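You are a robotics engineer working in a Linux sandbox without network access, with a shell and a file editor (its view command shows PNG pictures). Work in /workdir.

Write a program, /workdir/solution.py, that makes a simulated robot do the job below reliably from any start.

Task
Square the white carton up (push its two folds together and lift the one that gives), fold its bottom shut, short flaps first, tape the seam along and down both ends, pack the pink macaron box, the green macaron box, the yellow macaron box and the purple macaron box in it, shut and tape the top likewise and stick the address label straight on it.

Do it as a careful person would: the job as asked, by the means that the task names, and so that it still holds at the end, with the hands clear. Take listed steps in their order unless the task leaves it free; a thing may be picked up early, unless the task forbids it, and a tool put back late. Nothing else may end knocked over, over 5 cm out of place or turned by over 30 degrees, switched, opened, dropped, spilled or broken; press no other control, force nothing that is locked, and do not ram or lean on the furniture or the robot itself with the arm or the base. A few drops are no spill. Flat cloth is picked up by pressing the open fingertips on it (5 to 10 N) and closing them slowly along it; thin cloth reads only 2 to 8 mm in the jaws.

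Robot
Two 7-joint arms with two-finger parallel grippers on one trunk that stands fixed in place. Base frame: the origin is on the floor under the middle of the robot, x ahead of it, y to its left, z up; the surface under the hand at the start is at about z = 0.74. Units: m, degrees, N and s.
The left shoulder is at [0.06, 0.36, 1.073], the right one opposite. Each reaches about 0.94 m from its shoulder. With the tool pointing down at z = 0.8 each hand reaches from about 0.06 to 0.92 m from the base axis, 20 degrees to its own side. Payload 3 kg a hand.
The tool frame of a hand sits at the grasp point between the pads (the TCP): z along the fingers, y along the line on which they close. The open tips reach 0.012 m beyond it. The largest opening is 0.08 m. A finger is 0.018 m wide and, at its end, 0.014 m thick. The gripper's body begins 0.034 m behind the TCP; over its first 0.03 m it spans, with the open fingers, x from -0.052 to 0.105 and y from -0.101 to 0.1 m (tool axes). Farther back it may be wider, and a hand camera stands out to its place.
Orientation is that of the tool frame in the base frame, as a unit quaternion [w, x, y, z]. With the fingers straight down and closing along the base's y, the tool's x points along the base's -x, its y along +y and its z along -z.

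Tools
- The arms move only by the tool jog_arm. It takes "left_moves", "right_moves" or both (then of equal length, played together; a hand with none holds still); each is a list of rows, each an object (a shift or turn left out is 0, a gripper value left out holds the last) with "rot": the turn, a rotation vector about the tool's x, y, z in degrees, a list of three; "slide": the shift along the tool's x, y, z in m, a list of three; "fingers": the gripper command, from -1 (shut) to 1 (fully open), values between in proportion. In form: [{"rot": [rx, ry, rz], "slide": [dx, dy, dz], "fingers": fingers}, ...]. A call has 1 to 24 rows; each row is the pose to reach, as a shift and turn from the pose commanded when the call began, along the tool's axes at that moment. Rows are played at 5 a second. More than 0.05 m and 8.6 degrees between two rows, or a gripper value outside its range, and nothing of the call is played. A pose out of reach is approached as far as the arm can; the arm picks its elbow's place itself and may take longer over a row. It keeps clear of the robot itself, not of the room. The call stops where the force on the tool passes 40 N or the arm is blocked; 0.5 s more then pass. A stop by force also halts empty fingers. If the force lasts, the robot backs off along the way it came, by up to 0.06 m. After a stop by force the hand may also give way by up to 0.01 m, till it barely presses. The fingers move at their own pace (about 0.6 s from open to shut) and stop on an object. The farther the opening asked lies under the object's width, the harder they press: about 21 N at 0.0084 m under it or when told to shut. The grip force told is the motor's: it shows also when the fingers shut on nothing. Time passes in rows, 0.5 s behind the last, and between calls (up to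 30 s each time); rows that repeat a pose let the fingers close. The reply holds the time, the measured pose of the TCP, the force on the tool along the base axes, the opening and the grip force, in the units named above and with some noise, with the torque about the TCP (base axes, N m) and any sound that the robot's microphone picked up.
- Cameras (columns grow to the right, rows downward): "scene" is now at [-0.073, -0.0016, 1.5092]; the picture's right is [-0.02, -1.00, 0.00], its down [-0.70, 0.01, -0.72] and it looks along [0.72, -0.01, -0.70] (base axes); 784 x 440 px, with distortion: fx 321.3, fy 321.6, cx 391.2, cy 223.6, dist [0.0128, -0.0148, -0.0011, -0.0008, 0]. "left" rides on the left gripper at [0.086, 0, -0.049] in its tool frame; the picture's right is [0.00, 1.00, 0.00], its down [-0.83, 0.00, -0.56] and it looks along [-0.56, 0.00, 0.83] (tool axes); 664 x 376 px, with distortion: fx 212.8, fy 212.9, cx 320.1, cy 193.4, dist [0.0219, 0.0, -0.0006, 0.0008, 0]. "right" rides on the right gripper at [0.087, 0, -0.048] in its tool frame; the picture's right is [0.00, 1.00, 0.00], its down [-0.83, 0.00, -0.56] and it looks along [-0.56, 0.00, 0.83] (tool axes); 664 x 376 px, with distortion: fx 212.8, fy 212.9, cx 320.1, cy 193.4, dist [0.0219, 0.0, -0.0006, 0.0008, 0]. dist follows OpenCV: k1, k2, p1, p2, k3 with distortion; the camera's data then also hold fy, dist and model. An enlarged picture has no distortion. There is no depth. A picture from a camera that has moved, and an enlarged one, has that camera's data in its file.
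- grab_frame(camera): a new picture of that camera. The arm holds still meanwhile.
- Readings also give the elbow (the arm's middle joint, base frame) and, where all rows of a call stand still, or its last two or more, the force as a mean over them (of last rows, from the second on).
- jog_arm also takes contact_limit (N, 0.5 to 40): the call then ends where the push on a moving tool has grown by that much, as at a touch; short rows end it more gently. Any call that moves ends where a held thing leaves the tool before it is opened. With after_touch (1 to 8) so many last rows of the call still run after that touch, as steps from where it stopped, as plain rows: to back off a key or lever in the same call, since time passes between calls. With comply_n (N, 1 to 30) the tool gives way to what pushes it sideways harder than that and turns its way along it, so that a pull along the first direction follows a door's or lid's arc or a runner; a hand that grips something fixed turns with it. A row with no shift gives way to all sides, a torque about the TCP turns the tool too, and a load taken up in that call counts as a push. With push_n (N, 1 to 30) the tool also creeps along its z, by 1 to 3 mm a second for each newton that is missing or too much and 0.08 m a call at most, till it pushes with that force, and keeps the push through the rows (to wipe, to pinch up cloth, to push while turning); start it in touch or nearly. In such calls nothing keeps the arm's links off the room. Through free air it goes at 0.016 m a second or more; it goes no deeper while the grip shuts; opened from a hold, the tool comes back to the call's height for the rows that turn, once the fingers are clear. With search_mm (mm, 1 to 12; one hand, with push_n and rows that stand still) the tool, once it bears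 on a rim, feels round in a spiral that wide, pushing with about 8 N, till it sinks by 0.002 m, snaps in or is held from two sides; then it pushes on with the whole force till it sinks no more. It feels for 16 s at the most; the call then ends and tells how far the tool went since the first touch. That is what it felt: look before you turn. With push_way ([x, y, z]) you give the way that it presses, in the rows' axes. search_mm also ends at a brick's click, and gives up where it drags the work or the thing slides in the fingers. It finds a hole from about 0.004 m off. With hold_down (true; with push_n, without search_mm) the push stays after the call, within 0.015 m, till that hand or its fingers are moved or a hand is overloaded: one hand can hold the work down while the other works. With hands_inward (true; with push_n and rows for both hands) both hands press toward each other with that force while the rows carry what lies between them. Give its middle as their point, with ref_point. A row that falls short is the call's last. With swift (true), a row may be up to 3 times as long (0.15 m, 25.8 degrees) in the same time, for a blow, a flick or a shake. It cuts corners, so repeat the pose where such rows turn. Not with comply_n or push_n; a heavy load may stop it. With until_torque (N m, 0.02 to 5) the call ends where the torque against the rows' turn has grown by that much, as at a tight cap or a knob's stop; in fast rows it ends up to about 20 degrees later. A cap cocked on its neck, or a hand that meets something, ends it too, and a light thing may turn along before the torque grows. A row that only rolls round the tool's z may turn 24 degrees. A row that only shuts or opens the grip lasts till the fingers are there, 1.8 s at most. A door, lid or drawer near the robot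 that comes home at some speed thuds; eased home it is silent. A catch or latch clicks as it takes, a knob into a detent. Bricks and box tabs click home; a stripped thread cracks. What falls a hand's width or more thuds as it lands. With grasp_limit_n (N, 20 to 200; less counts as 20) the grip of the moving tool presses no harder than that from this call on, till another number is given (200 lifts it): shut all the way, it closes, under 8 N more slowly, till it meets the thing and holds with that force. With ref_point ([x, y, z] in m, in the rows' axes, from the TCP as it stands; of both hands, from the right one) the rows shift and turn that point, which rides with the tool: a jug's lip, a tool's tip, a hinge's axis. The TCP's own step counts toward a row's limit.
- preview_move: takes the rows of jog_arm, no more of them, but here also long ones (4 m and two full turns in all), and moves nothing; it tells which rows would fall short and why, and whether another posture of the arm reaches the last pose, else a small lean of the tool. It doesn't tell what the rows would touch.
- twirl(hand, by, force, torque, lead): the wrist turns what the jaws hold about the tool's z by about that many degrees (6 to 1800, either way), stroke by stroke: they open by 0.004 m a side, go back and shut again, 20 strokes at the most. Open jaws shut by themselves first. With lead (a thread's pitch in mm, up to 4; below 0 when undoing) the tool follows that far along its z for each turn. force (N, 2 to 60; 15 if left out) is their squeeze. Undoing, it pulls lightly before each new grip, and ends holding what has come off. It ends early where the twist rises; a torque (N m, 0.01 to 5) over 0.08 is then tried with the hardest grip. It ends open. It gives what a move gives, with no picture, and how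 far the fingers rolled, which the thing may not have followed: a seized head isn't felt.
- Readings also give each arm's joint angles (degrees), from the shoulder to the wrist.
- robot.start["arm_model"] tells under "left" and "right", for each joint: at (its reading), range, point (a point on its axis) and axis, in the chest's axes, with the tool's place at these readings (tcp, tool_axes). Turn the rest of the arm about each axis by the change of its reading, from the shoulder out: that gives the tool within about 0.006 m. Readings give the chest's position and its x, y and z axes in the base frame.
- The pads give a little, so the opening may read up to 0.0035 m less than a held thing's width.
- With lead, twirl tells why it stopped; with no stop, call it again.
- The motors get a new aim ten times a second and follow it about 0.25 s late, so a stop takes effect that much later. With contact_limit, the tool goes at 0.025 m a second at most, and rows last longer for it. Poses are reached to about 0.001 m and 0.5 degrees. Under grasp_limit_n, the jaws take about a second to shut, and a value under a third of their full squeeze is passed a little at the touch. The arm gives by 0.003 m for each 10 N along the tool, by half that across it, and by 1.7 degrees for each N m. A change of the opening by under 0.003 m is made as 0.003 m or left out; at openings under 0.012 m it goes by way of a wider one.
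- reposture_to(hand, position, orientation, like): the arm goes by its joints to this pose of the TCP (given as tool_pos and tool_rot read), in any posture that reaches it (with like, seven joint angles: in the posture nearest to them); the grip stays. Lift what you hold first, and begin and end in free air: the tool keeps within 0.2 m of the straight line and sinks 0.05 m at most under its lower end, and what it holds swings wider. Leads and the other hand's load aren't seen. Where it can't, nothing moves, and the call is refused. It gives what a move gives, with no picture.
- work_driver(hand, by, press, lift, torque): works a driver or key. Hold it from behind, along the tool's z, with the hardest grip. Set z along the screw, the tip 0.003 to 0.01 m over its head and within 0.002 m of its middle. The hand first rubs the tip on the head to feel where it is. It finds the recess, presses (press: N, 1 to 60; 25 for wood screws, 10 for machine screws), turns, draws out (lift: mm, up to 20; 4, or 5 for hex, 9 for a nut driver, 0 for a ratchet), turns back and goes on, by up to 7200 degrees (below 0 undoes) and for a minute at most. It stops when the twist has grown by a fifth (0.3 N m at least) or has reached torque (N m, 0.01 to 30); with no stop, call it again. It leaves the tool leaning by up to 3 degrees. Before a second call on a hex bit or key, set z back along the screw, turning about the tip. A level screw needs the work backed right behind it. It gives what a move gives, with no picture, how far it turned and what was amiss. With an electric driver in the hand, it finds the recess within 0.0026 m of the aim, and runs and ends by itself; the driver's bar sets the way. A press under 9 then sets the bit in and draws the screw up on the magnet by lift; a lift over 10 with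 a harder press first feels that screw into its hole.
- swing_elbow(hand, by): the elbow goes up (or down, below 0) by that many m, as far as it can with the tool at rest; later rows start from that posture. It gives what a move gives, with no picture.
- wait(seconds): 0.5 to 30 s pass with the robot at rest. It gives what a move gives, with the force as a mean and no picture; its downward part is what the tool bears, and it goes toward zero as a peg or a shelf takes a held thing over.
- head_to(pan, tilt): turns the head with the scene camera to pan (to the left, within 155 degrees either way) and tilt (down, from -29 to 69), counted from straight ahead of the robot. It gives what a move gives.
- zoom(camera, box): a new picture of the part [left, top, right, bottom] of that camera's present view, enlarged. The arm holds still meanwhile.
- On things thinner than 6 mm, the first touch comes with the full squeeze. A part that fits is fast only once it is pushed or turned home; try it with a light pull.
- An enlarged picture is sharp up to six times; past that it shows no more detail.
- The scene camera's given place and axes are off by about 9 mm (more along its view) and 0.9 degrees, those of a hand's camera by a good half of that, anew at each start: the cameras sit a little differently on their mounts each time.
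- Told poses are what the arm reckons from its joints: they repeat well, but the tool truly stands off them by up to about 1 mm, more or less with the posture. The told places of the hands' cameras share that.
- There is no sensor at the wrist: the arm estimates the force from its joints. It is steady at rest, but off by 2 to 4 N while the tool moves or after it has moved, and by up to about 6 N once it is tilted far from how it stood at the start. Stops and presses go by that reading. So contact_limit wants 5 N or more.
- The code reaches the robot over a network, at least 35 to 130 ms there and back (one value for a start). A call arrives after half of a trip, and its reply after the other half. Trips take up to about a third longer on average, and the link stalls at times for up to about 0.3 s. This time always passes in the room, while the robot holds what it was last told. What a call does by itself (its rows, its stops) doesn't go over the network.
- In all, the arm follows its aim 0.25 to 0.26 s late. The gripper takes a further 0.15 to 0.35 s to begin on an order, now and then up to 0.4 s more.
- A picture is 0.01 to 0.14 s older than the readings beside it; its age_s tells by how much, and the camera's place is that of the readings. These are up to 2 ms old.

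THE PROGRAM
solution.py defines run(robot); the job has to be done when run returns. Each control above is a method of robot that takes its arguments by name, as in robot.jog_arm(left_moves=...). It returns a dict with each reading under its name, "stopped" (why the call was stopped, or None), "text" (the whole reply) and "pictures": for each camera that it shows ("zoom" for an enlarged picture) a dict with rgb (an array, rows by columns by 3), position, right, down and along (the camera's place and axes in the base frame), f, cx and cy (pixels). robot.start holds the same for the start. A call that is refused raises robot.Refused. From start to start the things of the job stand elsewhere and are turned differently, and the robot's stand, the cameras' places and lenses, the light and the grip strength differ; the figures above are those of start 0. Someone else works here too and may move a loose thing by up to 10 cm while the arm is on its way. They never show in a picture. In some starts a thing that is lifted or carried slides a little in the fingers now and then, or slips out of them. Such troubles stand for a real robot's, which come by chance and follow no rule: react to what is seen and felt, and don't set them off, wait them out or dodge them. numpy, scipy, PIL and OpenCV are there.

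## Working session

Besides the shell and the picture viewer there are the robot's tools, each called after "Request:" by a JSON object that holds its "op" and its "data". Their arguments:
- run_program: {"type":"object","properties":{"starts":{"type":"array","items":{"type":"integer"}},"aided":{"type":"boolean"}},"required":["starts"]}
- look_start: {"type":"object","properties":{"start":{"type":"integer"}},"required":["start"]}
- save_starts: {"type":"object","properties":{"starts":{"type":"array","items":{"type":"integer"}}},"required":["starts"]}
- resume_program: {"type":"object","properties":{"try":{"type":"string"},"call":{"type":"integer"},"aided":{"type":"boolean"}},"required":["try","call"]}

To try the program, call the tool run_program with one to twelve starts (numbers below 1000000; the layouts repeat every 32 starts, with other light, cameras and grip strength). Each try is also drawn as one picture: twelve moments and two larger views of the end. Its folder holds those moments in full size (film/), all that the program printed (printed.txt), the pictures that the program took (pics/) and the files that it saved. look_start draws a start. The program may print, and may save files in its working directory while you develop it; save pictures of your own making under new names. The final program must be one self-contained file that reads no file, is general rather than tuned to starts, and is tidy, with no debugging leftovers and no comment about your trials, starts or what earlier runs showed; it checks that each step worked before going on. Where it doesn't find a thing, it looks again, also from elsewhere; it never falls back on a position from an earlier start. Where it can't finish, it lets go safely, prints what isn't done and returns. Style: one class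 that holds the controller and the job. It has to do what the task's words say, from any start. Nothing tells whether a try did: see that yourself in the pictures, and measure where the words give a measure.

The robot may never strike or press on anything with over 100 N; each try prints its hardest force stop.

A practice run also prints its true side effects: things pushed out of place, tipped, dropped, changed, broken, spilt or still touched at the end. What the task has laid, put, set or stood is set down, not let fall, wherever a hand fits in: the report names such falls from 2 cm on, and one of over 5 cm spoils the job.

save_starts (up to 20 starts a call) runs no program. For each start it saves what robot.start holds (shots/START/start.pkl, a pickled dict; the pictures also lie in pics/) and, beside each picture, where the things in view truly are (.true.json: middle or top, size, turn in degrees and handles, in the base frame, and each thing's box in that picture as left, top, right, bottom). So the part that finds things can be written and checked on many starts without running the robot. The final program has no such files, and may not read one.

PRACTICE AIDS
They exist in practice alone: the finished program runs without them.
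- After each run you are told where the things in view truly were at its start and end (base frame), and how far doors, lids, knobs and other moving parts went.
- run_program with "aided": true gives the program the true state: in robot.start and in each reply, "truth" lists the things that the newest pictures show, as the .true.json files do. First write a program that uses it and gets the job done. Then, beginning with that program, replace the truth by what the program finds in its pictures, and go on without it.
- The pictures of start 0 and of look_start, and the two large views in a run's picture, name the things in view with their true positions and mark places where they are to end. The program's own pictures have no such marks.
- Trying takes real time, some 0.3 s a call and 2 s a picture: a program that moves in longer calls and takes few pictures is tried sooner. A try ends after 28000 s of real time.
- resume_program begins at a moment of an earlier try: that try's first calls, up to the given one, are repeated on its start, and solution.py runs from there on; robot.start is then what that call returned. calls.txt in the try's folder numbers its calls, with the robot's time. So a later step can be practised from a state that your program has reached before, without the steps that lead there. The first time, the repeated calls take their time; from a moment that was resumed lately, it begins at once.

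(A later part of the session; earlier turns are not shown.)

```bash
cd /workdir; ls; cat dev/core.py
```

```text
__pycache__
dev
pics
runs
shots
solution.py
start0
import numpy as np
import cv2
from PIL import Image
from scipy.spatial.transform import Rotation as Rot
import time, re
_T0 = time.time()
def print(*a):
    with open('log.txt', 'a') as f: f.write(' '.join(str(x) for x in a) + '\n')
np.set_printoptions(precision=4, suppress=True, linewidth=160)
L, R = 'left', 'right'
X, Y, Z = np.eye(3)
def unit(v):
    v = np.asarray(v, float); return v / np.linalg.norm(v)
def rot(axis, deg):
    return Rot.from_rotvec(unit(axis) * np.radians(deg)).as_matrix()
def frame(z, x=None, y=None):
    z = unit(z)
    if x is not None:
        y = unit(np.cross(z, x))
    else:
        y = unit(np.asarray(y, float) - z * np.dot(y, z))
    return np.column_stack([np.cross(y, z), y, z])
DOWN = frame(-Z, x=-X)
def A(*v): return np.array(v, float)
def grip_value(w): return float(np.clip(w / 0.04 - 1, -1, 1))
class Bot:
    def __init__(s, robot):
        s.r = robot; s.last = robot.start; s.cmd = {}; s.n = 0
        s.truth = {}
        s.note(robot.start)
        s.sync(L); s.sync(R)
    def note(s, rep):
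        if 'left_tool_pos' in rep: s.last = rep
        if rep.get('truth'): s.fresh = {t['name']: t for t in rep['truth']}; s.truth.update(s.fresh)
        s.rep = rep
        return rep
    def pose(s, h):
        q = s.last[h + '_tool_rot']
        return np.array(s.last[h + '_tool_pos'], float), Rot.from_quat([q[1], q[2], q[3], q[0]]).as_matrix()
    def force(s, h): return np.array(s.last[h + '_contact_force'], float)
    def opening(s, h): return s.last[h + '_opening']
    def joints(s, h): return np.array(s.last[h + '_joint angles'], float)
    def sync(s, h): s.cmd[h] = s.pose(h)
    def call(s, name, **k):
        s.n += 1
        return s.note(getattr(s.r, name)(**k))
    def path(s, left=None, right=None, v=0.15, w=40, hold=0, **opt):
        """left/right: lists of (p, R, width) ; None entries keep."""
        ways = {h: list(x) for h, x in ((L, left), (R, right)) if x}
        cur = {h: s.cmd[h] for h in ways}
        rows = {h: [] for h in ways}
        for i in range(len(next(iter(ways.values())))):
            tg = {}; n = 1
            for h in ways:
                p, M, g = (tuple(ways[h][i]) + (None, None))[:3]
                p = cur[h][0] if p is None else np.asarray(p, float)
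                M = cur[h][1] if M is None else M
                rv = Rot.from_matrix(cur[h][1].T @ M).as_rotvec()
                tg[h] = p, M, g, rv
                n = max(n, int(np.ceil(np.linalg.norm(p - cur[h][0]) / (min(v, .245) * .2) - 1e-6)), int(np.ceil(np.degrees(np.linalg.norm(rv)) / (min(w, 42) * .2) - 1e-6)))
            for h in ways:
                p, M, g, rv = tg[h]
                for k in range(1, n + 1):
                    rows[h].append((cur[h][0] + (p - cur[h][0]) * k / n, cur[h][1] @ Rot.from_rotvec(rv * k / n).as_matrix(), g))
                cur[h] = p, M
        for h in ways: rows[h] += [rows[h][-1]] * hold
        N = len(next(iter(rows.values())))
        for a in range(0, N, 24):
            args = {}
            for h in ways:
                p0, M0 = s.cmd[h]; out = []
                for p, M, g in rows[h][a:a + 24]:
                    row = {'slide': (M0.T @ (p - p0)).tolist(), 'rot': np.degrees(Rot.from_matrix(M0.T @ M).as_rotvec()).tolist()}
                    if g is not None: row['fingers'] = grip_value(g)
                    out.append(row)
                args[h + '_moves'] = out
            rep = s.call('jog_arm', **args, **opt)
            for h in ways:
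                s.cmd[h] = rows[h][min(a + 24, N) - 1][:2]
            if rep['stopped'] or 'push_n' in opt or 'comply_n' in opt:
                if rep['stopped']: print('   STOP:', rep['stopped'][:100])
                for h in ways: s.sync(h)
                if rep['stopped']: return rep
            for h in ways:
                e = np.linalg.norm(s.pose(h)[0] - s.cmd[h][0]); ea = np.degrees(Rot.from_matrix(s.pose(h)[1].T @ s.cmd[h][1]).magnitude())
                if e > 0.012 or ea > 5:
                    print('   SHORT', h, round(e, 4), round(ea, 1), s.joints(h), s.extra()); s.sync(h)
        return rep
    def extra(s):
        return ' | '.join(l for l in s.rep['text'].split('\n') if not l.startswith(('left_', 'right_', 'chest', 'head', 'time', 'truth', 'left joints', 'right joints', 'stop')))[:300]
    def go(s, h, p=None, M=None, g=None, **k):
        return s.path(**{h: [(p, M, g)]}, **k)
    def by(s, h, d, **k):
        return s.go(h, s.cmd[h][0] + d, **k)
    def grip(s, h, g, **k):
        return s.go(h, g=g, **k)
    def repost(s, h, p, M, like=None):
        q = Rot.from_matrix(M).as_quat()
        k = {} if like is None else {'like': [float(x) for x in like]}
        rep = s.call('reposture_to', hand=h, position=[float(x) for x in p], orientation=[q[3], q[0], q[1], q[2]], **k)
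        s.sync(h); return rep
    def snap(s, name, cam='scene', box=None):
        rep = s.call('zoom', camera=cam, box=[int(b) for b in box]) if box is not None else s.call('grab_frame', camera=cam)
        pic = rep['pictures']['zoom' if box is not None else cam]
        if name: Image.fromarray(pic['rgb']).save(name + '.png')
        return pic
    def st(s, tag=''):
        print(tag, '#%d t=%.0f/%.0f' % (s.n, s.last['time'], time.time() - _T0), ' '.join('%s p%s F%s o%.4f' % (h[0].upper(), s.pose(h)[0], np.round(s.force(h), 1), s.opening(h)) for h in (L, R)), s.extra())
    def cam_at(s, h, eye, target, up):
        a = unit(np.asarray(target, float) - eye); r = unit(np.cross(a, up)); d = np.cross(a, r)
        C = np.column_stack([r, d, a]); T = np.column_stack([[0, 1, 0], [-.8267, 0, -.5626], [-.5626, 0, .8267]])
        M = Rot.from_matrix(C @ T.T).as_matrix()
        return np.asarray(eye) - M @ A(.086, 0, -.049), M
    def ct(s, tag=''):
        out = []
        for n, t in s.fresh.items():
            if n == 'white carton': out.append('C%s yaw%.0f tilt%s' % (t['centre'], t['yaw'], t['tilt']))
            elif n == 'white carton inside': out.append('in%s' % t.get('top', t.get('centre')))
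            elif n.startswith('white carton'): out.append(''.join(w[0] for w in n.split()[2:]) + '=%.1f' % t['now'])
        print('  ', tag, ' '.join(sorted(out)))
def project(pic, P):
    P = np.atleast_2d(P) - pic['position']
    z = P @ pic['along']; x = P @ pic['right'] / z; y = P @ pic['down'] / z
    if 'dist' in pic:
        k1, k2, p1, p2, k3 = pic['dist']; r2 = x * x + y * y; s = 1 + r2 * (k1 + r2 * (k2 + r2 * k3))
        x, y = x * s + 2 * p1 * x * y + p2 * (r2 + 2 * x * x), y * s + p1 * (r2 + 2 * y * y) + 2 * p2 * x * y
    return np.column_stack([pic['f'] * x + pic['cx'], pic.get('fy', pic['f']) * y + pic['cy']])
def ortho(pic, o, ex, ey, xr, yr, res=0.0005, name=None, grid=0.01):
    xs = np.arange(xr[0], xr[1], res); ys = np.arange(yr[0], yr[1], res)
    U, V = np.meshgrid(xs, ys)
    uv = project(pic, o + U.reshape(-1, 1) * ex + V.reshape(-1, 1) * ey).astype(np.float32)
    im = cv2.remap(pic['rgb'], uv[:, 0].reshape(U.shape), uv[:, 1].reshape(U.shape), cv2.INTER_LINEAR)
    if grid:
        ov = im.copy()
        for k in range(int(np.ceil(xr[0] / grid)), int(xr[1] / grid) + 1):
            c = int(round((k * grid - xr[0]) / res)); cv2.line(ov, (c, 0), (c, 9999), (255, 0, 0) if k == 0 else (0, 0, 255) if k % 5 == 0 else (0, 200, 255), 1)
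        for k in range(int(np.ceil(yr[0] / grid)), int(yr[1] / grid) + 1):
            c = int(round((k * grid - yr[0]) / res)); cv2.line(ov, (0, c), (9999, c), (255, 0, 0) if k == 0 else (0, 0, 255) if k % 5 == 0 else (0, 200, 255), 1)
        im = cv2.addWeighted(im, .7, ov, .3, 0)
    if name: Image.fromarray(im).save(name + '.png')
    return im
def zoom_on(b, name, P, half, cam='scene', ref=None):
    if cam == 'scene' and not hasattr(b, 'ref'): b.ref = (b.r.start.get('pictures') or {}).get('scene') or b.snap(None)
    ref = ref or b.ref
    c = project(ref, P)[0]; r = ref['f'] * half / ((P - ref['position']) @ ref['along'])
    H, W = ref['rgb'].shape[:2]
    return b.snap(name, cam, [max(0, c[0] - r), max(0, c[1] - r), min(W, c[0] + r), min(H, c[1] + r)])
VAR={311.5: 0, 305.3: 1, 343.6: 2, 366.9: 3, 367.0: 4, 321.9: 5}

import os
def start_no(): return int(re.search(r'_start(\d+)', os.getcwd()).group(1))
def variant(): return start_no() // 32
LL,WW=.23,.16
def diag(th): return np.sqrt(LL*LL+WW*WW+2*LL*WW*np.cos(np.radians(th)))
def alpha(th): t=np.radians(th); return np.degrees(np.arctan2(LL*np.sin(t),WW+LL*np.cos(t)))
FL=.0818
def true_pose(b):
    T=b.truth; i=np.array(T['white carton inside']['top']); f=T['white carton']; C=np.array(f['centre']); a=rot(Z,f['yaw'])@X
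    m=np.cross(Z,a); m*=np.sign(m@(i-C)); th=[T[k]['now'] if 'back' not in k else 180-T[k]['now'] for k in ('white carton left wall','white carton right wall','white carton back wall') if k in b.fresh]
    th=th[0] if th else 90; t=np.radians(th); c=C+m*.0018+.08*(a*np.cos(t)+m*np.sin(t)); c[2]=0
    return c,(a if a@A(1,.5,0)>0 else -a),th
def both(b,ws,**k): return b.path(left=[w[0] for w in ws],right=[w[1] for w in ws],**k)
def push_pose(c,o,d,zh,phi,side,tilt,r=.06,half=.009):
    f=np.radians(phi); u=-o*np.sin(f)+Z*np.cos(f); N=(o*np.cos(f)+Z*np.sin(f))*side
    t=np.radians(tilt); M=frame(-Z*np.cos(t)-o*np.sin(t),x=o)
    H=c+o*d+Z*zh
    if side*(phi+tilt)>=0: return H+u*r+N*.002-M@A(-side*half,0,.012),M
    return H+u*FL+N*.002-M@A(-side*half,0,.012-(FL-r)),M
def yawed(e,deg): return rot(Z,deg)@e
def azim(e): return np.degrees(np.arctan2(e[1],e[0]))
```

```bash
cd /workdir/dev; cat e6.py; echo ------------; cat e9.py; echo -----------; cat e11.py; cat dry.py; cat mk.sh pr.sh mont.py
```

```text
def gun_test(b, beta):
    T=b.truth['red tape gun']; G0=rot(Z,T['yaw']); c=np.array(T['centre'])
    u,v,w=G0.T
    p=c+u*(-.04 if beta==0 else -.05)+v*-.0165; p[2]=.768
    M=frame(-w*np.cos(np.radians(beta))+u*np.sin(np.radians(beta)),x=-u if beta==0 else u)
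    roller=c+u*.1415-v*.0505; roller[2]=.769
    kM=G0.T@M; kp=G0.T@(p-roller)
    def hand(r,G): return r+G@kp,G@kM
    b.path(left=[(A(.56,.17,.95),frame(-Z,x=Y),0),(A(.56,.17,.78),)],v=.24)
    b.go(L,A(.56,.17,.758),v=.04); b.st('L press')
    if beta: b.go(R,p+Z*.15,frame(-Z,x=Y),.05,v=.2)
    b.go(R,p+Z*.12,M,.05,v=.2); b.call('wait',seconds=.5); b.st('above')
    b.go(R,p,v=.1); b.grip(R,0); b.st('grip'); print(b.last['right_gripper_force'])
    b.by(R,Z*.1,v=.08); b.call('wait',seconds=1); b.st('lift'); print(b.last['right_torque'])
    zoom_on(b,'g0',p+Z*.1+u*.05,.2); print(b.fresh.get('red tape gun'))
    G=np.column_stack([-Z,X,-Y])
    r=A(.74,-.06,.80)
    b.path(right=[hand(r+Z*.12,G),hand(r,G)],v=.15,w=30); b.call('wait',seconds=.5); b.st('over'); print(b.joints(R), b.last['right_torque'])
    zoom_on(b,'g1',r+Z*.1,.2); print(b.fresh.get('red tape gun'))
    r[2]=.755
    b.go(R,*hand(r,G),contact_limit=6,v=.03); b.st('touch'); print(b.last['right_torque'])
    r=b.cmd[R][0]-G@kp; print('roller',r)
    r[2]-=.002
    b.go(R,*hand(r,G),v=.03); b.st('press'); print(b.last['right_torque'])
    zoom_on(b,'g2',r+Z*.03,.1); print(b.fresh.get('red tape gun'))
    for k in range(3):
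        r=r-X*.05
        b.go(R,*hand(r,G),v=.05); b.st('roll'); print(b.last['right_torque'])
    zoom_on(b,'g3',r+Z*.03+X*.07,.14); print(b.fresh.get('red tape gun'), list(b.fresh))
    for a in (15,30,38):
        b.go(R,*hand(r,rot(Y,a)@G),v=.05); b.st('tilt%d'%a); print(b.last['right_torque'])
    zoom_on(b,'g4',r+Z*.03+X*.07,.14); print(b.fresh.get('red tape gun'))
    b.go(R,*hand(r+A(-.02,0,.03),rot(Y,38)@G),v=.03); b.st('lift'); print(b.last['right_torque'])
    zoom_on(b,'g5',r+Z*.03+X*.07,.14)
    b.go(R,*hand(r+A(-.04,0,.05),rot(Y,60)@G),v=.03); b.st('lift2'); print(b.last['right_torque'])
    zoom_on(b,'g6',r+Z*.03+X*.07,.14); print(b.fresh.get('red tape gun'), list(b.fresh))
def square_test(b, thmax, secs):
    ML = frame(-Z, x=Y); MR = frame(-Z, x=-Y)
    b.path(left=[(A(.60,.15,1.0),DOWN,.025),(A(.64,.15,.78),ML)], right=[(A(.60,-.09,1.0),DOWN,.025),(A(.63,-.09,.78),MR)],v=.24)
    b.path(left=[(A(.64,.15,.760),)], right=[(A(.63,-.09,.763),)],v=.04)
    b.path(left=[(b.cmd[L][0]+A(-.10,0.02,0),)], right=[(b.cmd[R][0]+A(-.10,0.02,0),)], v=.1)
    b.path(left=[(b.cmd[L][0]+A(0,0,.05),)], right=[(b.cmd[R][0]+A(0,0,.05),)])
    a=rot(Z,-92)@X; c=A(.541,.131,.747); cx=np.cross(Z,a); c=c-cx*.022
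    lf=c-a*.115; rf=c+a*.275
    def hands(pl,pr,tl,tr,pitch=0):
        P=rot(-a,pitch)
        Ml=P@rot(cx,-tl)@frame(-Z,x=-a); Mr=P@rot(cx,tr)@frame(-Z,x=a); k=A(-.009,0,.007)
        return (pl-Ml@k,Ml),(pr-Mr@k,Mr)
    def do(ws,**k):
        hs=[hands(*w) for w in ws]; b.path(left=[h[0] for h in hs],right=[h[1] for h in hs],**k)
    do([(lf-a*.01+Z*.05,rf+a*.01+Z*.05,0,0),(lf-a*.01,rf+a*.01,0,0)],v=.1); b.st('down')
    pr=rf-a*.009-Z*.002
    do([(lf+a*.009,pr,0,0)],v=.02)
    def arc(g): return pr+.372*(-a*np.cos(np.radians(g))+Z*np.sin(np.radians(g)))
    do([(arc(g),pr,0,0) for g in (1,2,3,4,6,8,10,13,16)],v=.04); b.st('arc'); b.ct()
    C=(lf+rf)/2; C[2]=.96
    def air(th,C=C,pitch=0,t=12):
        D=diag(th)+.004; al=alpha(th)
        return C-a*D/2,C+a*D/2,max(t,al-42),t,pitch
    do([air(45),air(60),air(75,t=20),air(90,t=25)],v=.08); b.st('air'); b.ct()
    for pt in (30,60,75,90):
        do([air(90,C,pt,25)],v=.08,w=25); b.st('pitch%d'%pt); b.ct(); print(b.joints(L),b.joints(R))
    b.snap('s0')
    C2=C.copy(); C2[2]=.74+.139+.022; C2[0]=.53
    do([air(90,C2,90,25)],v=.05); b.st('set'); b.ct()
    for th in range(100,thmax+1,10):
        do([air(th,C2,90,25)],v=.04); b.st('bend%d'%th); b.ct()
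    b.snap('s1')
    for k in range(3): b.call('wait',seconds=secs/3); b.st(); b.ct()
    for th in range(thmax-15,59,-15):
        do([air(th,C2,90,25)],v=.04); b.st('back%d'%th); b.ct()
    do([air(40,C2,90,25),air(40,C2+Z*.2,90,25),air(40,C2+Z*.3,0,0)],v=.15)
    b.snap('s2'); b.ct()
    b.call('wait',seconds=5); b.ct()
def run(robot):
    b = Bot(robot); var=variant()
    if var<2: gun_test(b,[0,35][var])
    else: square_test(b,*[(120,3),(120,30),(140,6)][var-2])
------------
def run(robot):
    b = Bot(robot); b.ct()
    c,e=A(.553,.044,0),yawed(X,66); zl,zs=.9315,.928
    def long(phi,side,tilt=0,dz=0,r=.06,g=.07,c_=None,e_=None):
        n=np.cross(Z,e if e_ is None else e_)
        return [(p+Z*dz,M,g) for p,M in (push_pose(c if c_ is None else c_,o,.0818,zl,phi,side,tilt,r) for o in (n,-n))]
    def short(phi,side,tilt=0,dz=0,r=.06,g=.07):
        return [(p+Z*dz,M,g) for p,M in (push_pose(c,o,.1168,zs,phi,side,tilt,r) for o in (e,-e))]
    def ring(az,rad=.16,z=1.07,tilt=0):
        t=np.radians(tilt)
        return [(c+o*rad+Z*z,frame(-Z*np.cos(t)-o*np.sin(t),x=o),.07) for o in (yawed(e,az),yawed(e,az+180))]
    both(b,[ring(45,.2,1.1),ring(90,.14,1.08),long(11,-1,14,.06)],v=.2); both(b,[long(11,-1,14),long(-20,-1,12)],v=.1); b.st('in'); b.ct()
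    c2=A(.55,.03,0)
    both(b,[long(-20,-1,12,c_=c+(c2-c)*k/6,e_=yawed(X,66-58*k/6)) for k in range(1,7)],v=.1,w=25); c,e=c2,yawed(X,8); b.st('yaw'); b.ct()
    for ph in (-50,-80):
        both(b,[long(ph+15,-1,5),long(ph,-1,5)],v=.08); b.st('out%d'%ph); b.ct()
    both(b,[long(p,-1,5) for p in (-65,-50,-35)]+[long(-35,-1,5,.09)],v=.1); b.st('rel'); b.ct()
    both(b,[ring(a,.15,1.06) for a in (70,45,20)]+[short(-18,1,0,.06)],v=.2); both(b,[short(-18,1,0)],v=.15); b.st('short'); b.ct()
    for ph in (30,60,90):
        both(b,[short(ph-15,1,ph/6,r=.055),short(ph,1,ph/6,r=.055)],v=.08); b.st('in%d'%ph); b.ct()
    both(b,[short(p,1,15,r=.055) for p in (100,110,120)],v=.05); b.st('in120'); b.ct(); print(b.joints(L),b.joints(R))
    b.snap('b')
    both(b,[short(90,1,15,r=.055),short(90,1,15,.1,r=.055)],v=.1); b.st('rel'); b.ct()
    both(b,[ring(a,.16,1.05) for a in (10,35,60,90)]+[long(-75,1,5,.09)],v=.2); both(b,[long(-75,1,5)],v=.15); b.st('long'); b.ct()
    b.snap('c')
    both(b,[long(p,1,5) for p in (-60,-45,-30,-15,0)],v=.1); b.st('0'); b.ct()
    for ph in (20,40,60,75,90):
        both(b,[long(ph-8,1,10+ph/4,r=.05),long(ph,1,10+ph/4,r=.05)],v=.08); b.st('in%d'%ph); b.ct()
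    b.snap('d')
    both(b,[long(70,1,30,r=.05),long(50,1,25,r=.05),ring(90,.2,1.1)],v=.1); b.st('rel'); b.ct()
    b.snap('e'); b.ct(); print(true_pose(b))
-----------
def run(robot):
    b = Bot(robot); b.ct()
    c,e=A(.551,.031,0),yawed(X,8); zl,zs=.9315,.928; n=np.cross(Z,e)
    def long(phi,side,tilt=0,dz=0,r=.06,g=.07):
        return [(p+Z*dz,M,g) for p,M in (push_pose(c,o,.0818,zl,phi,side,tilt,r) for o in (n,-n))]
    def ring(az,rad=.16,z=1.07,tilt=0):
        t=np.radians(tilt)
        return [(c+o*rad+Z*z,frame(-Z*np.cos(t)-o*np.sin(t),x=o),.07) for o in (yawed(e,az),yawed(e,az+180))]
    Mb=frame(-Z+n*-.1,x=n); pb=c+n*.04+Z*zs
    both(b,[ring(a,.16,1.05) for a in (10,35,60,90)]+[[(pb+Z*.12,Mb,.02),long(-55,1,10,.07)[1]]],v=.2)
    both(b,[[(pb+Z*.014,Mb,.02),long(-55,1,10)[1]]],v=.12); b.st('in'); b.ct()
    b.grip(L,.05,hold=2); b.st('brace'); b.ct(); print(b.last['left_gripper_force'])
    b.go(L,pb-Z*.001,v=.04); b.st('down'); b.ct()
    b.path(right=[long(p,1,10)[1] for p in (-45,-30,-15,0)],v=.1); b.st('0'); b.ct()
    for ph in (30,60,90):
        r=b.path(right=[long(ph-15,1,10+ph/4,r=.05)[1],long(ph,1,10+ph/4,r=.05)[1]],v=.08); b.st('in%d'%ph); b.ct()
        if r['stopped']: return
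    b.by(R,-Z*.004); b.snap('d')
    b.grip(L,.02,hold=1); b.st('free'); b.ct()
    b.path(left=[(pb+Z*.11,),long(-55,1,10,.07)[0],long(-55,1,10)[0]],v=.2)
    b.path(left=[long(p,1,10)[0] for p in (-45,-30,-15,0)],v=.1); b.st('0'); b.ct()
    for ph in (30,60,90):
        r=b.path(left=[long(ph-15,1,10+ph/4,r=.05)[0],long(ph,1,10+ph/4,r=.05)[0]],v=.08); b.st('in%d'%ph); b.ct()
        if r['stopped']: return
    b.by(L,-Z*.004)
    b.call('wait',seconds=6); b.st('held'); b.ct()
    both(b,[long(70,1,30,r=.05),long(50,1,25,r=.05),ring(90,.2,1.1)],v=.1); b.st('rel'); b.ct()
    b.snap('e'); b.ct(); print(true_pose(b))
    T=b.truth['red tape gun']; G0=rot(Z,T['yaw']); gc=np.array(T['centre']); u,v,w=G0.T
    p=gc-u*.04-v*.0165; p[2]=.768; M=frame(-w,x=-u)
    b.path(right=[(p+Z*.25,M,.05),(p+Z*.06,)],v=.24); b.go(R,p,v=.1); b.grip(R,0); b.st('grip')
    roller=gc+u*.1415-v*.0505; roller[2]=.769; kM=G0.T@M; kp=G0.T@(p-roller); print(kM,kp)
    def gun(s,z,gam,lat=0):
        G=rot(n,gam)@np.column_stack([-Z,e,-n]); return c+e*s+n*lat+Z*z+G@kp,G@kM
    b.path(right=[(p+Z*.3,),gun(.15,1.0,10,-.1),gun(.15,.99,10)],v=.2); b.st('ready'); print(b.joints(R))
    Ml=rot(n,-20)@frame(-Z,x=-e)
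    b.path(left=[(c-e*.08+Z*1.06,Ml,.05),(c-e*.075+Z*.99,)],v=.2); b.go(L,c-e*.075+Z*.944,v=.05); b.st('hold'); b.ct()
    b.snap('f')
"""offline dry run: python3 dry.py file.py  -> reach errors and arm-arm clearance for each call"""
import sys
exec(open('/workdir/dev/ik.py').read())
def spheres(h,q,g):
    P,M,pts,axs=fk(h,q,True)
    S=[(0,s*(g/2+.008),.003,.011) for s in (1,-1)]+[(0,s*(g/2+.014),-.02,.013) for s in (1,-1)]
    S+=[(0,y,z,.027) for y in (-.078,-.04,0,.04,.078) for z in (-.055,-.085)]
    S+=[(-.036,0,-.055,.021),(-.036,0,-.072,.021),(.091,0,-.063,.024),(.05,0,-.08,.012)]
    S+=[(0,0,z,.046) for z in (-.135,-.17,-.21,-.235)]+[(0,s*.07,-.13,.025) for s in (1,-1)]
    S=np.array(S); out=[np.c_[P+S[:,:3]@M.T,S[:,3]]]
    W=pts[5]+axs[5]*((P-pts[5])@axs[5]); E=pts[3]+axs[3]*((W-pts[3])@axs[3])
    out.append([np.r_[W+axs[5]*d,.055] for d in (-.04,0,.04)])
    out.append([np.r_[W+(E-W)*t,.065] for t in (.2,.4,.6,.8,1)])
    return np.vstack(out)
class Fake:
    class Refused(Exception): pass
    def __init__(s,q=None):
        s.q=q or {h:np.array(HOME[h],float) for h in (L,R)}; s.g={L:.08,R:.08}; s.t=0; s.n=0
        s.start=pickle.load(open('/workdir/shots/12/start.pkl','rb')); s.start.update(s.read())
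        d=json.load(open('/workdir/shots/12/pics/000_scene.true.json')); s.start['truth']=[d[k] for k in d if isinstance(d[k],list)][0]
    def read(s):
        r={'time':s.t,'stopped':None,'text':'','pictures':{**s.start['pictures'],'zoom':s.start['pictures']['scene']}}
        for h in (L,R):
            P,M=fk(h,s.q[h]); x=Rot.from_matrix(M).as_quat()
            r.update({h+'_tool_pos':P,h+'_tool_rot':[x[3],*x[:3]],h+'_contact_force':[0,0,0],h+'_torque':[0,0,0],h+'_opening':s.g[h],h+'_gripper_force':0,h+'_joint angles':np.round(s.q[h],1)})
        return r
    def jog_arm(s,left_moves=None,right_moves=None,**k):
        mv={h:m for h,m in ((L,left_moves),(R,right_moves)) if m}; p0={h:fk(h,s.q[h]) for h in mv}
        worst={h:0 for h in mv}; clear=(9,); low={L:9,R:9}; lim={h:(99,0) for h in mv}; s.n+=1
        for i in range(len(next(iter(mv.values())))):
            for h in mv:
                row=mv[h][i]; p,M=p0[h]
                s.q[h],e,ea,_=ik(h,p+M@row['slide'],M@Rot.from_rotvec(np.radians(row['rot'])).as_matrix(),s.q[h],it=14)
                worst[h]=max(worst[h],e+ea/200)
                lo,hi=np.array(AM[h]['range']).T; m=np.minimum(s.q[h]-lo,hi-s.q[h]); lim[h]=min(lim[h],(round(m.min()),int(m.argmin())+1))
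                if 'fingers' in row: s.g[h]=(row['fingers']+1)*.04
            a,b=spheres(L,s.q[L],s.g[L]),spheres(R,s.q[R],s.g[R])
            D=np.linalg.norm(a[:,None,:3]-b[None,:,:3],axis=2)-a[:,None,3]-b[None,:,3]
            clear=min(clear,(round(float(D.min()),3),i,*[int(x) for x in np.unravel_index(D.argmin(),D.shape)]))
            for h,x in ((L,a),(R,b)): low[h]=min(low[h],round(float((x[4:,2]-x[4:,3]).min()),3))
            s.t+=.2
        s.t+=.6
        bad=clear[0]<.012 or max(worst.values())>.003 or min(lim.values())[0]<6
        if bad or '-v' in sys.argv: builtins.print('   %s call %d clear %s'%('!!' if bad else '  ',s.n,clear),' '.join('%s err %.3f lim %s low %.3f q%s'%(h[0],worst[h],lim[h],low[h],np.round(s.q[h]).astype(int)) for h in mv))
        return s.read()
    def reposture_to(s,hand,position,orientation,like=None):
        o=orientation; s.q[hand],e,ea,_=ik(hand,np.array(position),Rot.from_quat([*o[1:],o[0]]).as_matrix(),like or HOME[hand],it=100)
        builtins.print('   repost',hand,round(e,3),round(ea,1),np.round(s.q[hand])); return s.read()
    def __getattr__(s,n): return lambda **k: s.read()
if __name__=='__main__':
    import tempfile
    src=''.join(open(f).read() for f in sys.argv[1:] if f.endswith('.py')); os.chdir(tempfile.mkdtemp('_start%s'%os.environ.get('S',12)))
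    Bot.ct=lambda s,tag='':None; Bot.st=lambda s,tag='':builtins.print(tag,'#%d'%s.r.n); Bot.snap=lambda s,*a,**k:s.r.start['pictures']['scene']
    exec(src); f=Fake(); run(f); builtins.print('sim time',round(f.t))
#!/bin/bash
# usage: mk.sh part1.py part2.py ...
cd /workdir/dev; cat core.py "$@" > ../solution.py; python3 -m py_compile ../solution.py
#!/bin/bash
# all logs of the newest try number
n=$(ls /workdir/runs | cut -d_ -f1 | sort -n | tail -1)
for d in /workdir/runs/${n}_*${2}; do echo $d; cat $d/log.txt $d/printed.txt 2>/dev/null | cut -c1-${1:-260}; done
#!/usr/bin/env python3
import sys,glob,os
from PIL import Image, ImageDraw
# mont.py cols scale name...   (names in the newest run, or paths)
os.path.exists("/workdir/pics/m.png") and os.remove("/workdir/pics/m.png")
cols=int(sys.argv[1]); sc=float(sys.argv[2])
run=sorted(glob.glob('/workdir/runs/*'),key=lambda d:int(os.path.basename(d).split('_')[0]))[-1]
fs=[]
for n in sys.argv[3:]:
    fs+= sorted(glob.glob(n)) if '/' in n and glob.glob(n) else sorted(glob.glob(f'{run}/{n}.png'))
ims=[Image.open(f).convert('RGB') for f in fs]
w=int(max(i.width for i in ims)*sc); h=int(max(i.height for i in ims)*sc)
M=Image.new('RGB',(w*cols,h*((len(ims)+cols-1)//cols)))
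for k,i in enumerate(ims):
    i=i.resize((int(i.width*sc),int(i.height*sc)),Image.LANCZOS); ImageDraw.Draw(i).text((3,2),os.path.basename(fs[k])[:-4],fill=(255,255,0))
    M.paste(i,((k%cols)*w,(k//cols)*h))
M.save('/workdir/pics/m.png'); print(run,M.size)
```

```bash
cd /workdir; ls runs/017_start76 runs/017_start76/pics; cat runs/017_start76/log.txt | cut -c1-250; cat runs/017_start76/calls.txt | tail -20 | cut -c1-200
```

```text
runs/017_start76:
calls.txt
d.png
film
film.png
log.txt
pics
printed.txt
solution.py

runs/017_start76/pics:
069_scene.json
069_scene.png
    C[0.54, 0.112, 0.876] yaw-170 tilt90 bbf=-37.8 btf=1.2 bw=92.4 fbf=-37.8 in[0.554, 0.031, 0.926] lbf=89.5 ltf=0.0 lw=87.6 rbf=91.1 rtf=0.1 rw=87.6
in #2 t=87/39 L p[0.5452 0.0704 0.9424] F[0.2 3.3 1.1] o0.0206 R p[ 0.5718 -0.1248  0.9653] F[-0.3  0.9 -0.7] o0.0705 
    C[0.541, 0.104, 0.876] yaw-170 tilt90 bbf=-37.8 btf=1.3 bw=92.4 fbf=-44.1 ftf=-1.3 in[0.555, 0.023, 0.926] lbf=82.3 ltf=0.0 lw=87.6 rbf=91.0 rw=87.6
brace #3 t=89/41 L p[0.5451 0.0705 0.9424] F[1.4 4.3 1.4] o0.0505 R p[ 0.5717 -0.1249  0.9654] F[-0.3  0.8 -0.7] o0.0705 
    C[0.543, 0.103, 0.876] yaw-168 tilt90 bbf=-37.8 btf=1.3 bw=92.4 fbf=-37.8 ftf=-1.2 in[0.56, 0.023, 0.926] lbf=81.4 lw=87.6 rbf=91.0 rtf=0.1 rw=87.6
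0.0
down #4 t=90/43 L p[0.5459 0.0721 0.9307] F[-1.   6.7  7.8] o0.0505 R p[ 0.5716 -0.1249  0.9655] F[-0.2  0.6 -0.7] o0.0705 
    C[0.546, 0.094, 0.876] yaw-168 tilt90 bbf=-35.3 btf=2.6 bw=92.4 fbf=-47.8 ftf=-4.9 in[0.562, 0.014, 0.926] lbf=86.2 lw=87.6 rbf=99.4 rtf=0.1 rw=87.6
0 #5 t=91/47 L p[0.5466 0.0724 0.9305] F[0.8 8.1 8.8] o0.0505 R p[ 0.5633 -0.0637  1.002 ] F[-1.1 -3.2 -2.3] o0.0705 
    C[0.547, 0.091, 0.876] yaw-168 tilt86 bbf=17.9 bw=92.0 fbf=-44.5 ftf=-7.8 in[0.563, 0.014, 0.931] lbf=87.0 ltf=0.0 lw=88.0 rbf=100.0 rtf=0.1 rw=88.0
in30 #6 t=93/50 L p[0.5467 0.0731 0.9307] F[-1.1  8.5  8.9] o0.0505 R p[ 0.5605 -0.0413  0.9855] F[ 1.2 -6.9  1.7] o0.0705 
    C[0.547, 0.093, 0.876] yaw-169 tilt87 bbf=46.6 bw=91.3 fbf=-44.9 ftf=-4.5 in[0.562, 0.016, 0.93] lbf=86.7 ltf=0.0 lw=88.7 rbf=99.8 rtf=0.1 rw=88.7
in60 #7 t=94/52 L p[0.5467 0.073  0.9307] F[0.4 7.5 9. ] o0.0505 R p[ 0.5584 -0.0238  0.9673] F[ 1.3 -6.5  2.2] o0.0705 
    C[0.546, 0.096, 0.876] yaw-169 tilt90 bbf=66.9 btf=1.5 bw=91.4 fbf=-47.5 ftf=1.8 in[0.562, 0.016, 0.926] lbf=87.7 lw=88.6 rbf=99.4 rtf=0.1 rw=88.6
in90 #8 t=94/54 L p[0.5466 0.0728 0.9307] F[3.2 7.6 7. ] o0.0505 R p[ 0.5586 -0.0169  0.9482] F[-0.7 -6.8 18.9] o0.0705 
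    C[0.546, 0.096, 0.876] yaw-169 tilt90 bbf=90.7 btf=1.5 bw=91.4 fbf=-47.7 ftf=1.5 in[0.562, 0.015, 0.926] lbf=94.1 lw=88.6 rbf=99.4 rtf=0.1 rw=88.6
   SHORT right 0.0136 0.6 [-10.5  20.3  41.9 122.2  30.5  34.3 -94.5] 
free #11 t=97/60 L p[0.5468 0.0728 0.9306] F[2.7 7.7 7.3] o0.0206 R p[ 0.5586 -0.0166  0.9481] F[-4.8 -8.6 28.4] o0.0705 
    C[0.546, 0.096, 0.876] yaw-169 tilt90 bbf=90.7 btf=1.3 bw=91.4 fbf=-47.1 ftf=1.7 in[0.562, 0.016, 0.926] lbf=94.2 lw=88.7 rbf=98.4 rw=88.7
0 #13 t=101/69 L p[0.5379 0.1252 1.0037] F[2.3 4.3 1.6] o0.0696 R p[ 0.5583 -0.0149  0.948 ] F[-3.9 -1.8 29.8] o0.0705 
    C[0.546, 0.098, 0.876] yaw-169 tilt90 bbf=90.6 btf=0.1 bw=91.3 fbf=-12.2 in[0.562, 0.017, 0.926] lbf=94.0 lw=88.7 rbf=97.7 rtf=0.1 rw=88.7
in30 #14 t=102/73 L p[0.5409 0.1017 0.9867] F[0.2 3.9 3.5] o0.0696 R p[ 0.5585 -0.0156  0.9482] F[-3.8 -3.2 28.7] o0.0705 
    C[0.546, 0.097, 0.876] yaw-169 tilt90 bbf=90.6 btf=0.6 bw=91.3 fbf=12.4 in[0.562, 0.017, 0.926] lbf=94.0 lw=88.7 rbf=97.6 rtf=0.1 rw=88.7
in60 #15 t=103/75 L p[0.5443 0.0828 0.9694] F[0.6 1.6 9.7] o0.0696 R p[ 0.5583 -0.0149  0.948 ] F[-2.8 -3.3 28.8] o0.0705 
    C[0.546, 0.098, 0.876] yaw-169 tilt90 bbf=90.6 btf=0.1 bw=91.3 fbf=46.1 ftf=2.9 in[0.562, 0.017, 0.926] lbf=94.0 lw=88.7 rbf=97.5 rw=88.7
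   STOP: stopped in row 2 (left hand): the force on the tool passed its limit at 40 N (the readings are from 
in90 #16 t=104/77 L p[0.5472 0.0759 0.9515] F[-1.   2.8 10.6] o0.0693 R p[ 0.5595 -0.0141  0.9499] F[ 1.2 -1.8  3.3] o0.0705 
    C[0.547, 0.098, 0.876] yaw-169 tilt90 bbf=88.7 btf=0.1 bw=91.5 fbf=82.5 ftf=2.7 in[0.563, 0.018, 0.926] lbf=89.6 lw=88.5 rbf=89.7 rw=88.5
39 66.9 s jog_arm
40 67.7 s jog_arm
41 78.2 s wait
42 80.3 s jog_arm
43 85.4 s jog_arm
44 87.1 s jog_arm
45 88.7 s jog_arm
46 89.7 s jog_arm
47 91.4 s jog_arm
48 92.6 s jog_arm
49 93.5 s jog_arm
50 94.5 s jog_arm
51 95.2 s jog_arm
52 95.3 s grab_frame
53 97.0 s jog_arm
54 99.3 s jog_arm
55 101.1 s jog_arm
56 102.3 s jog_arm
57 103.2 s jog_arm
58 104.5 s jog_arm
```

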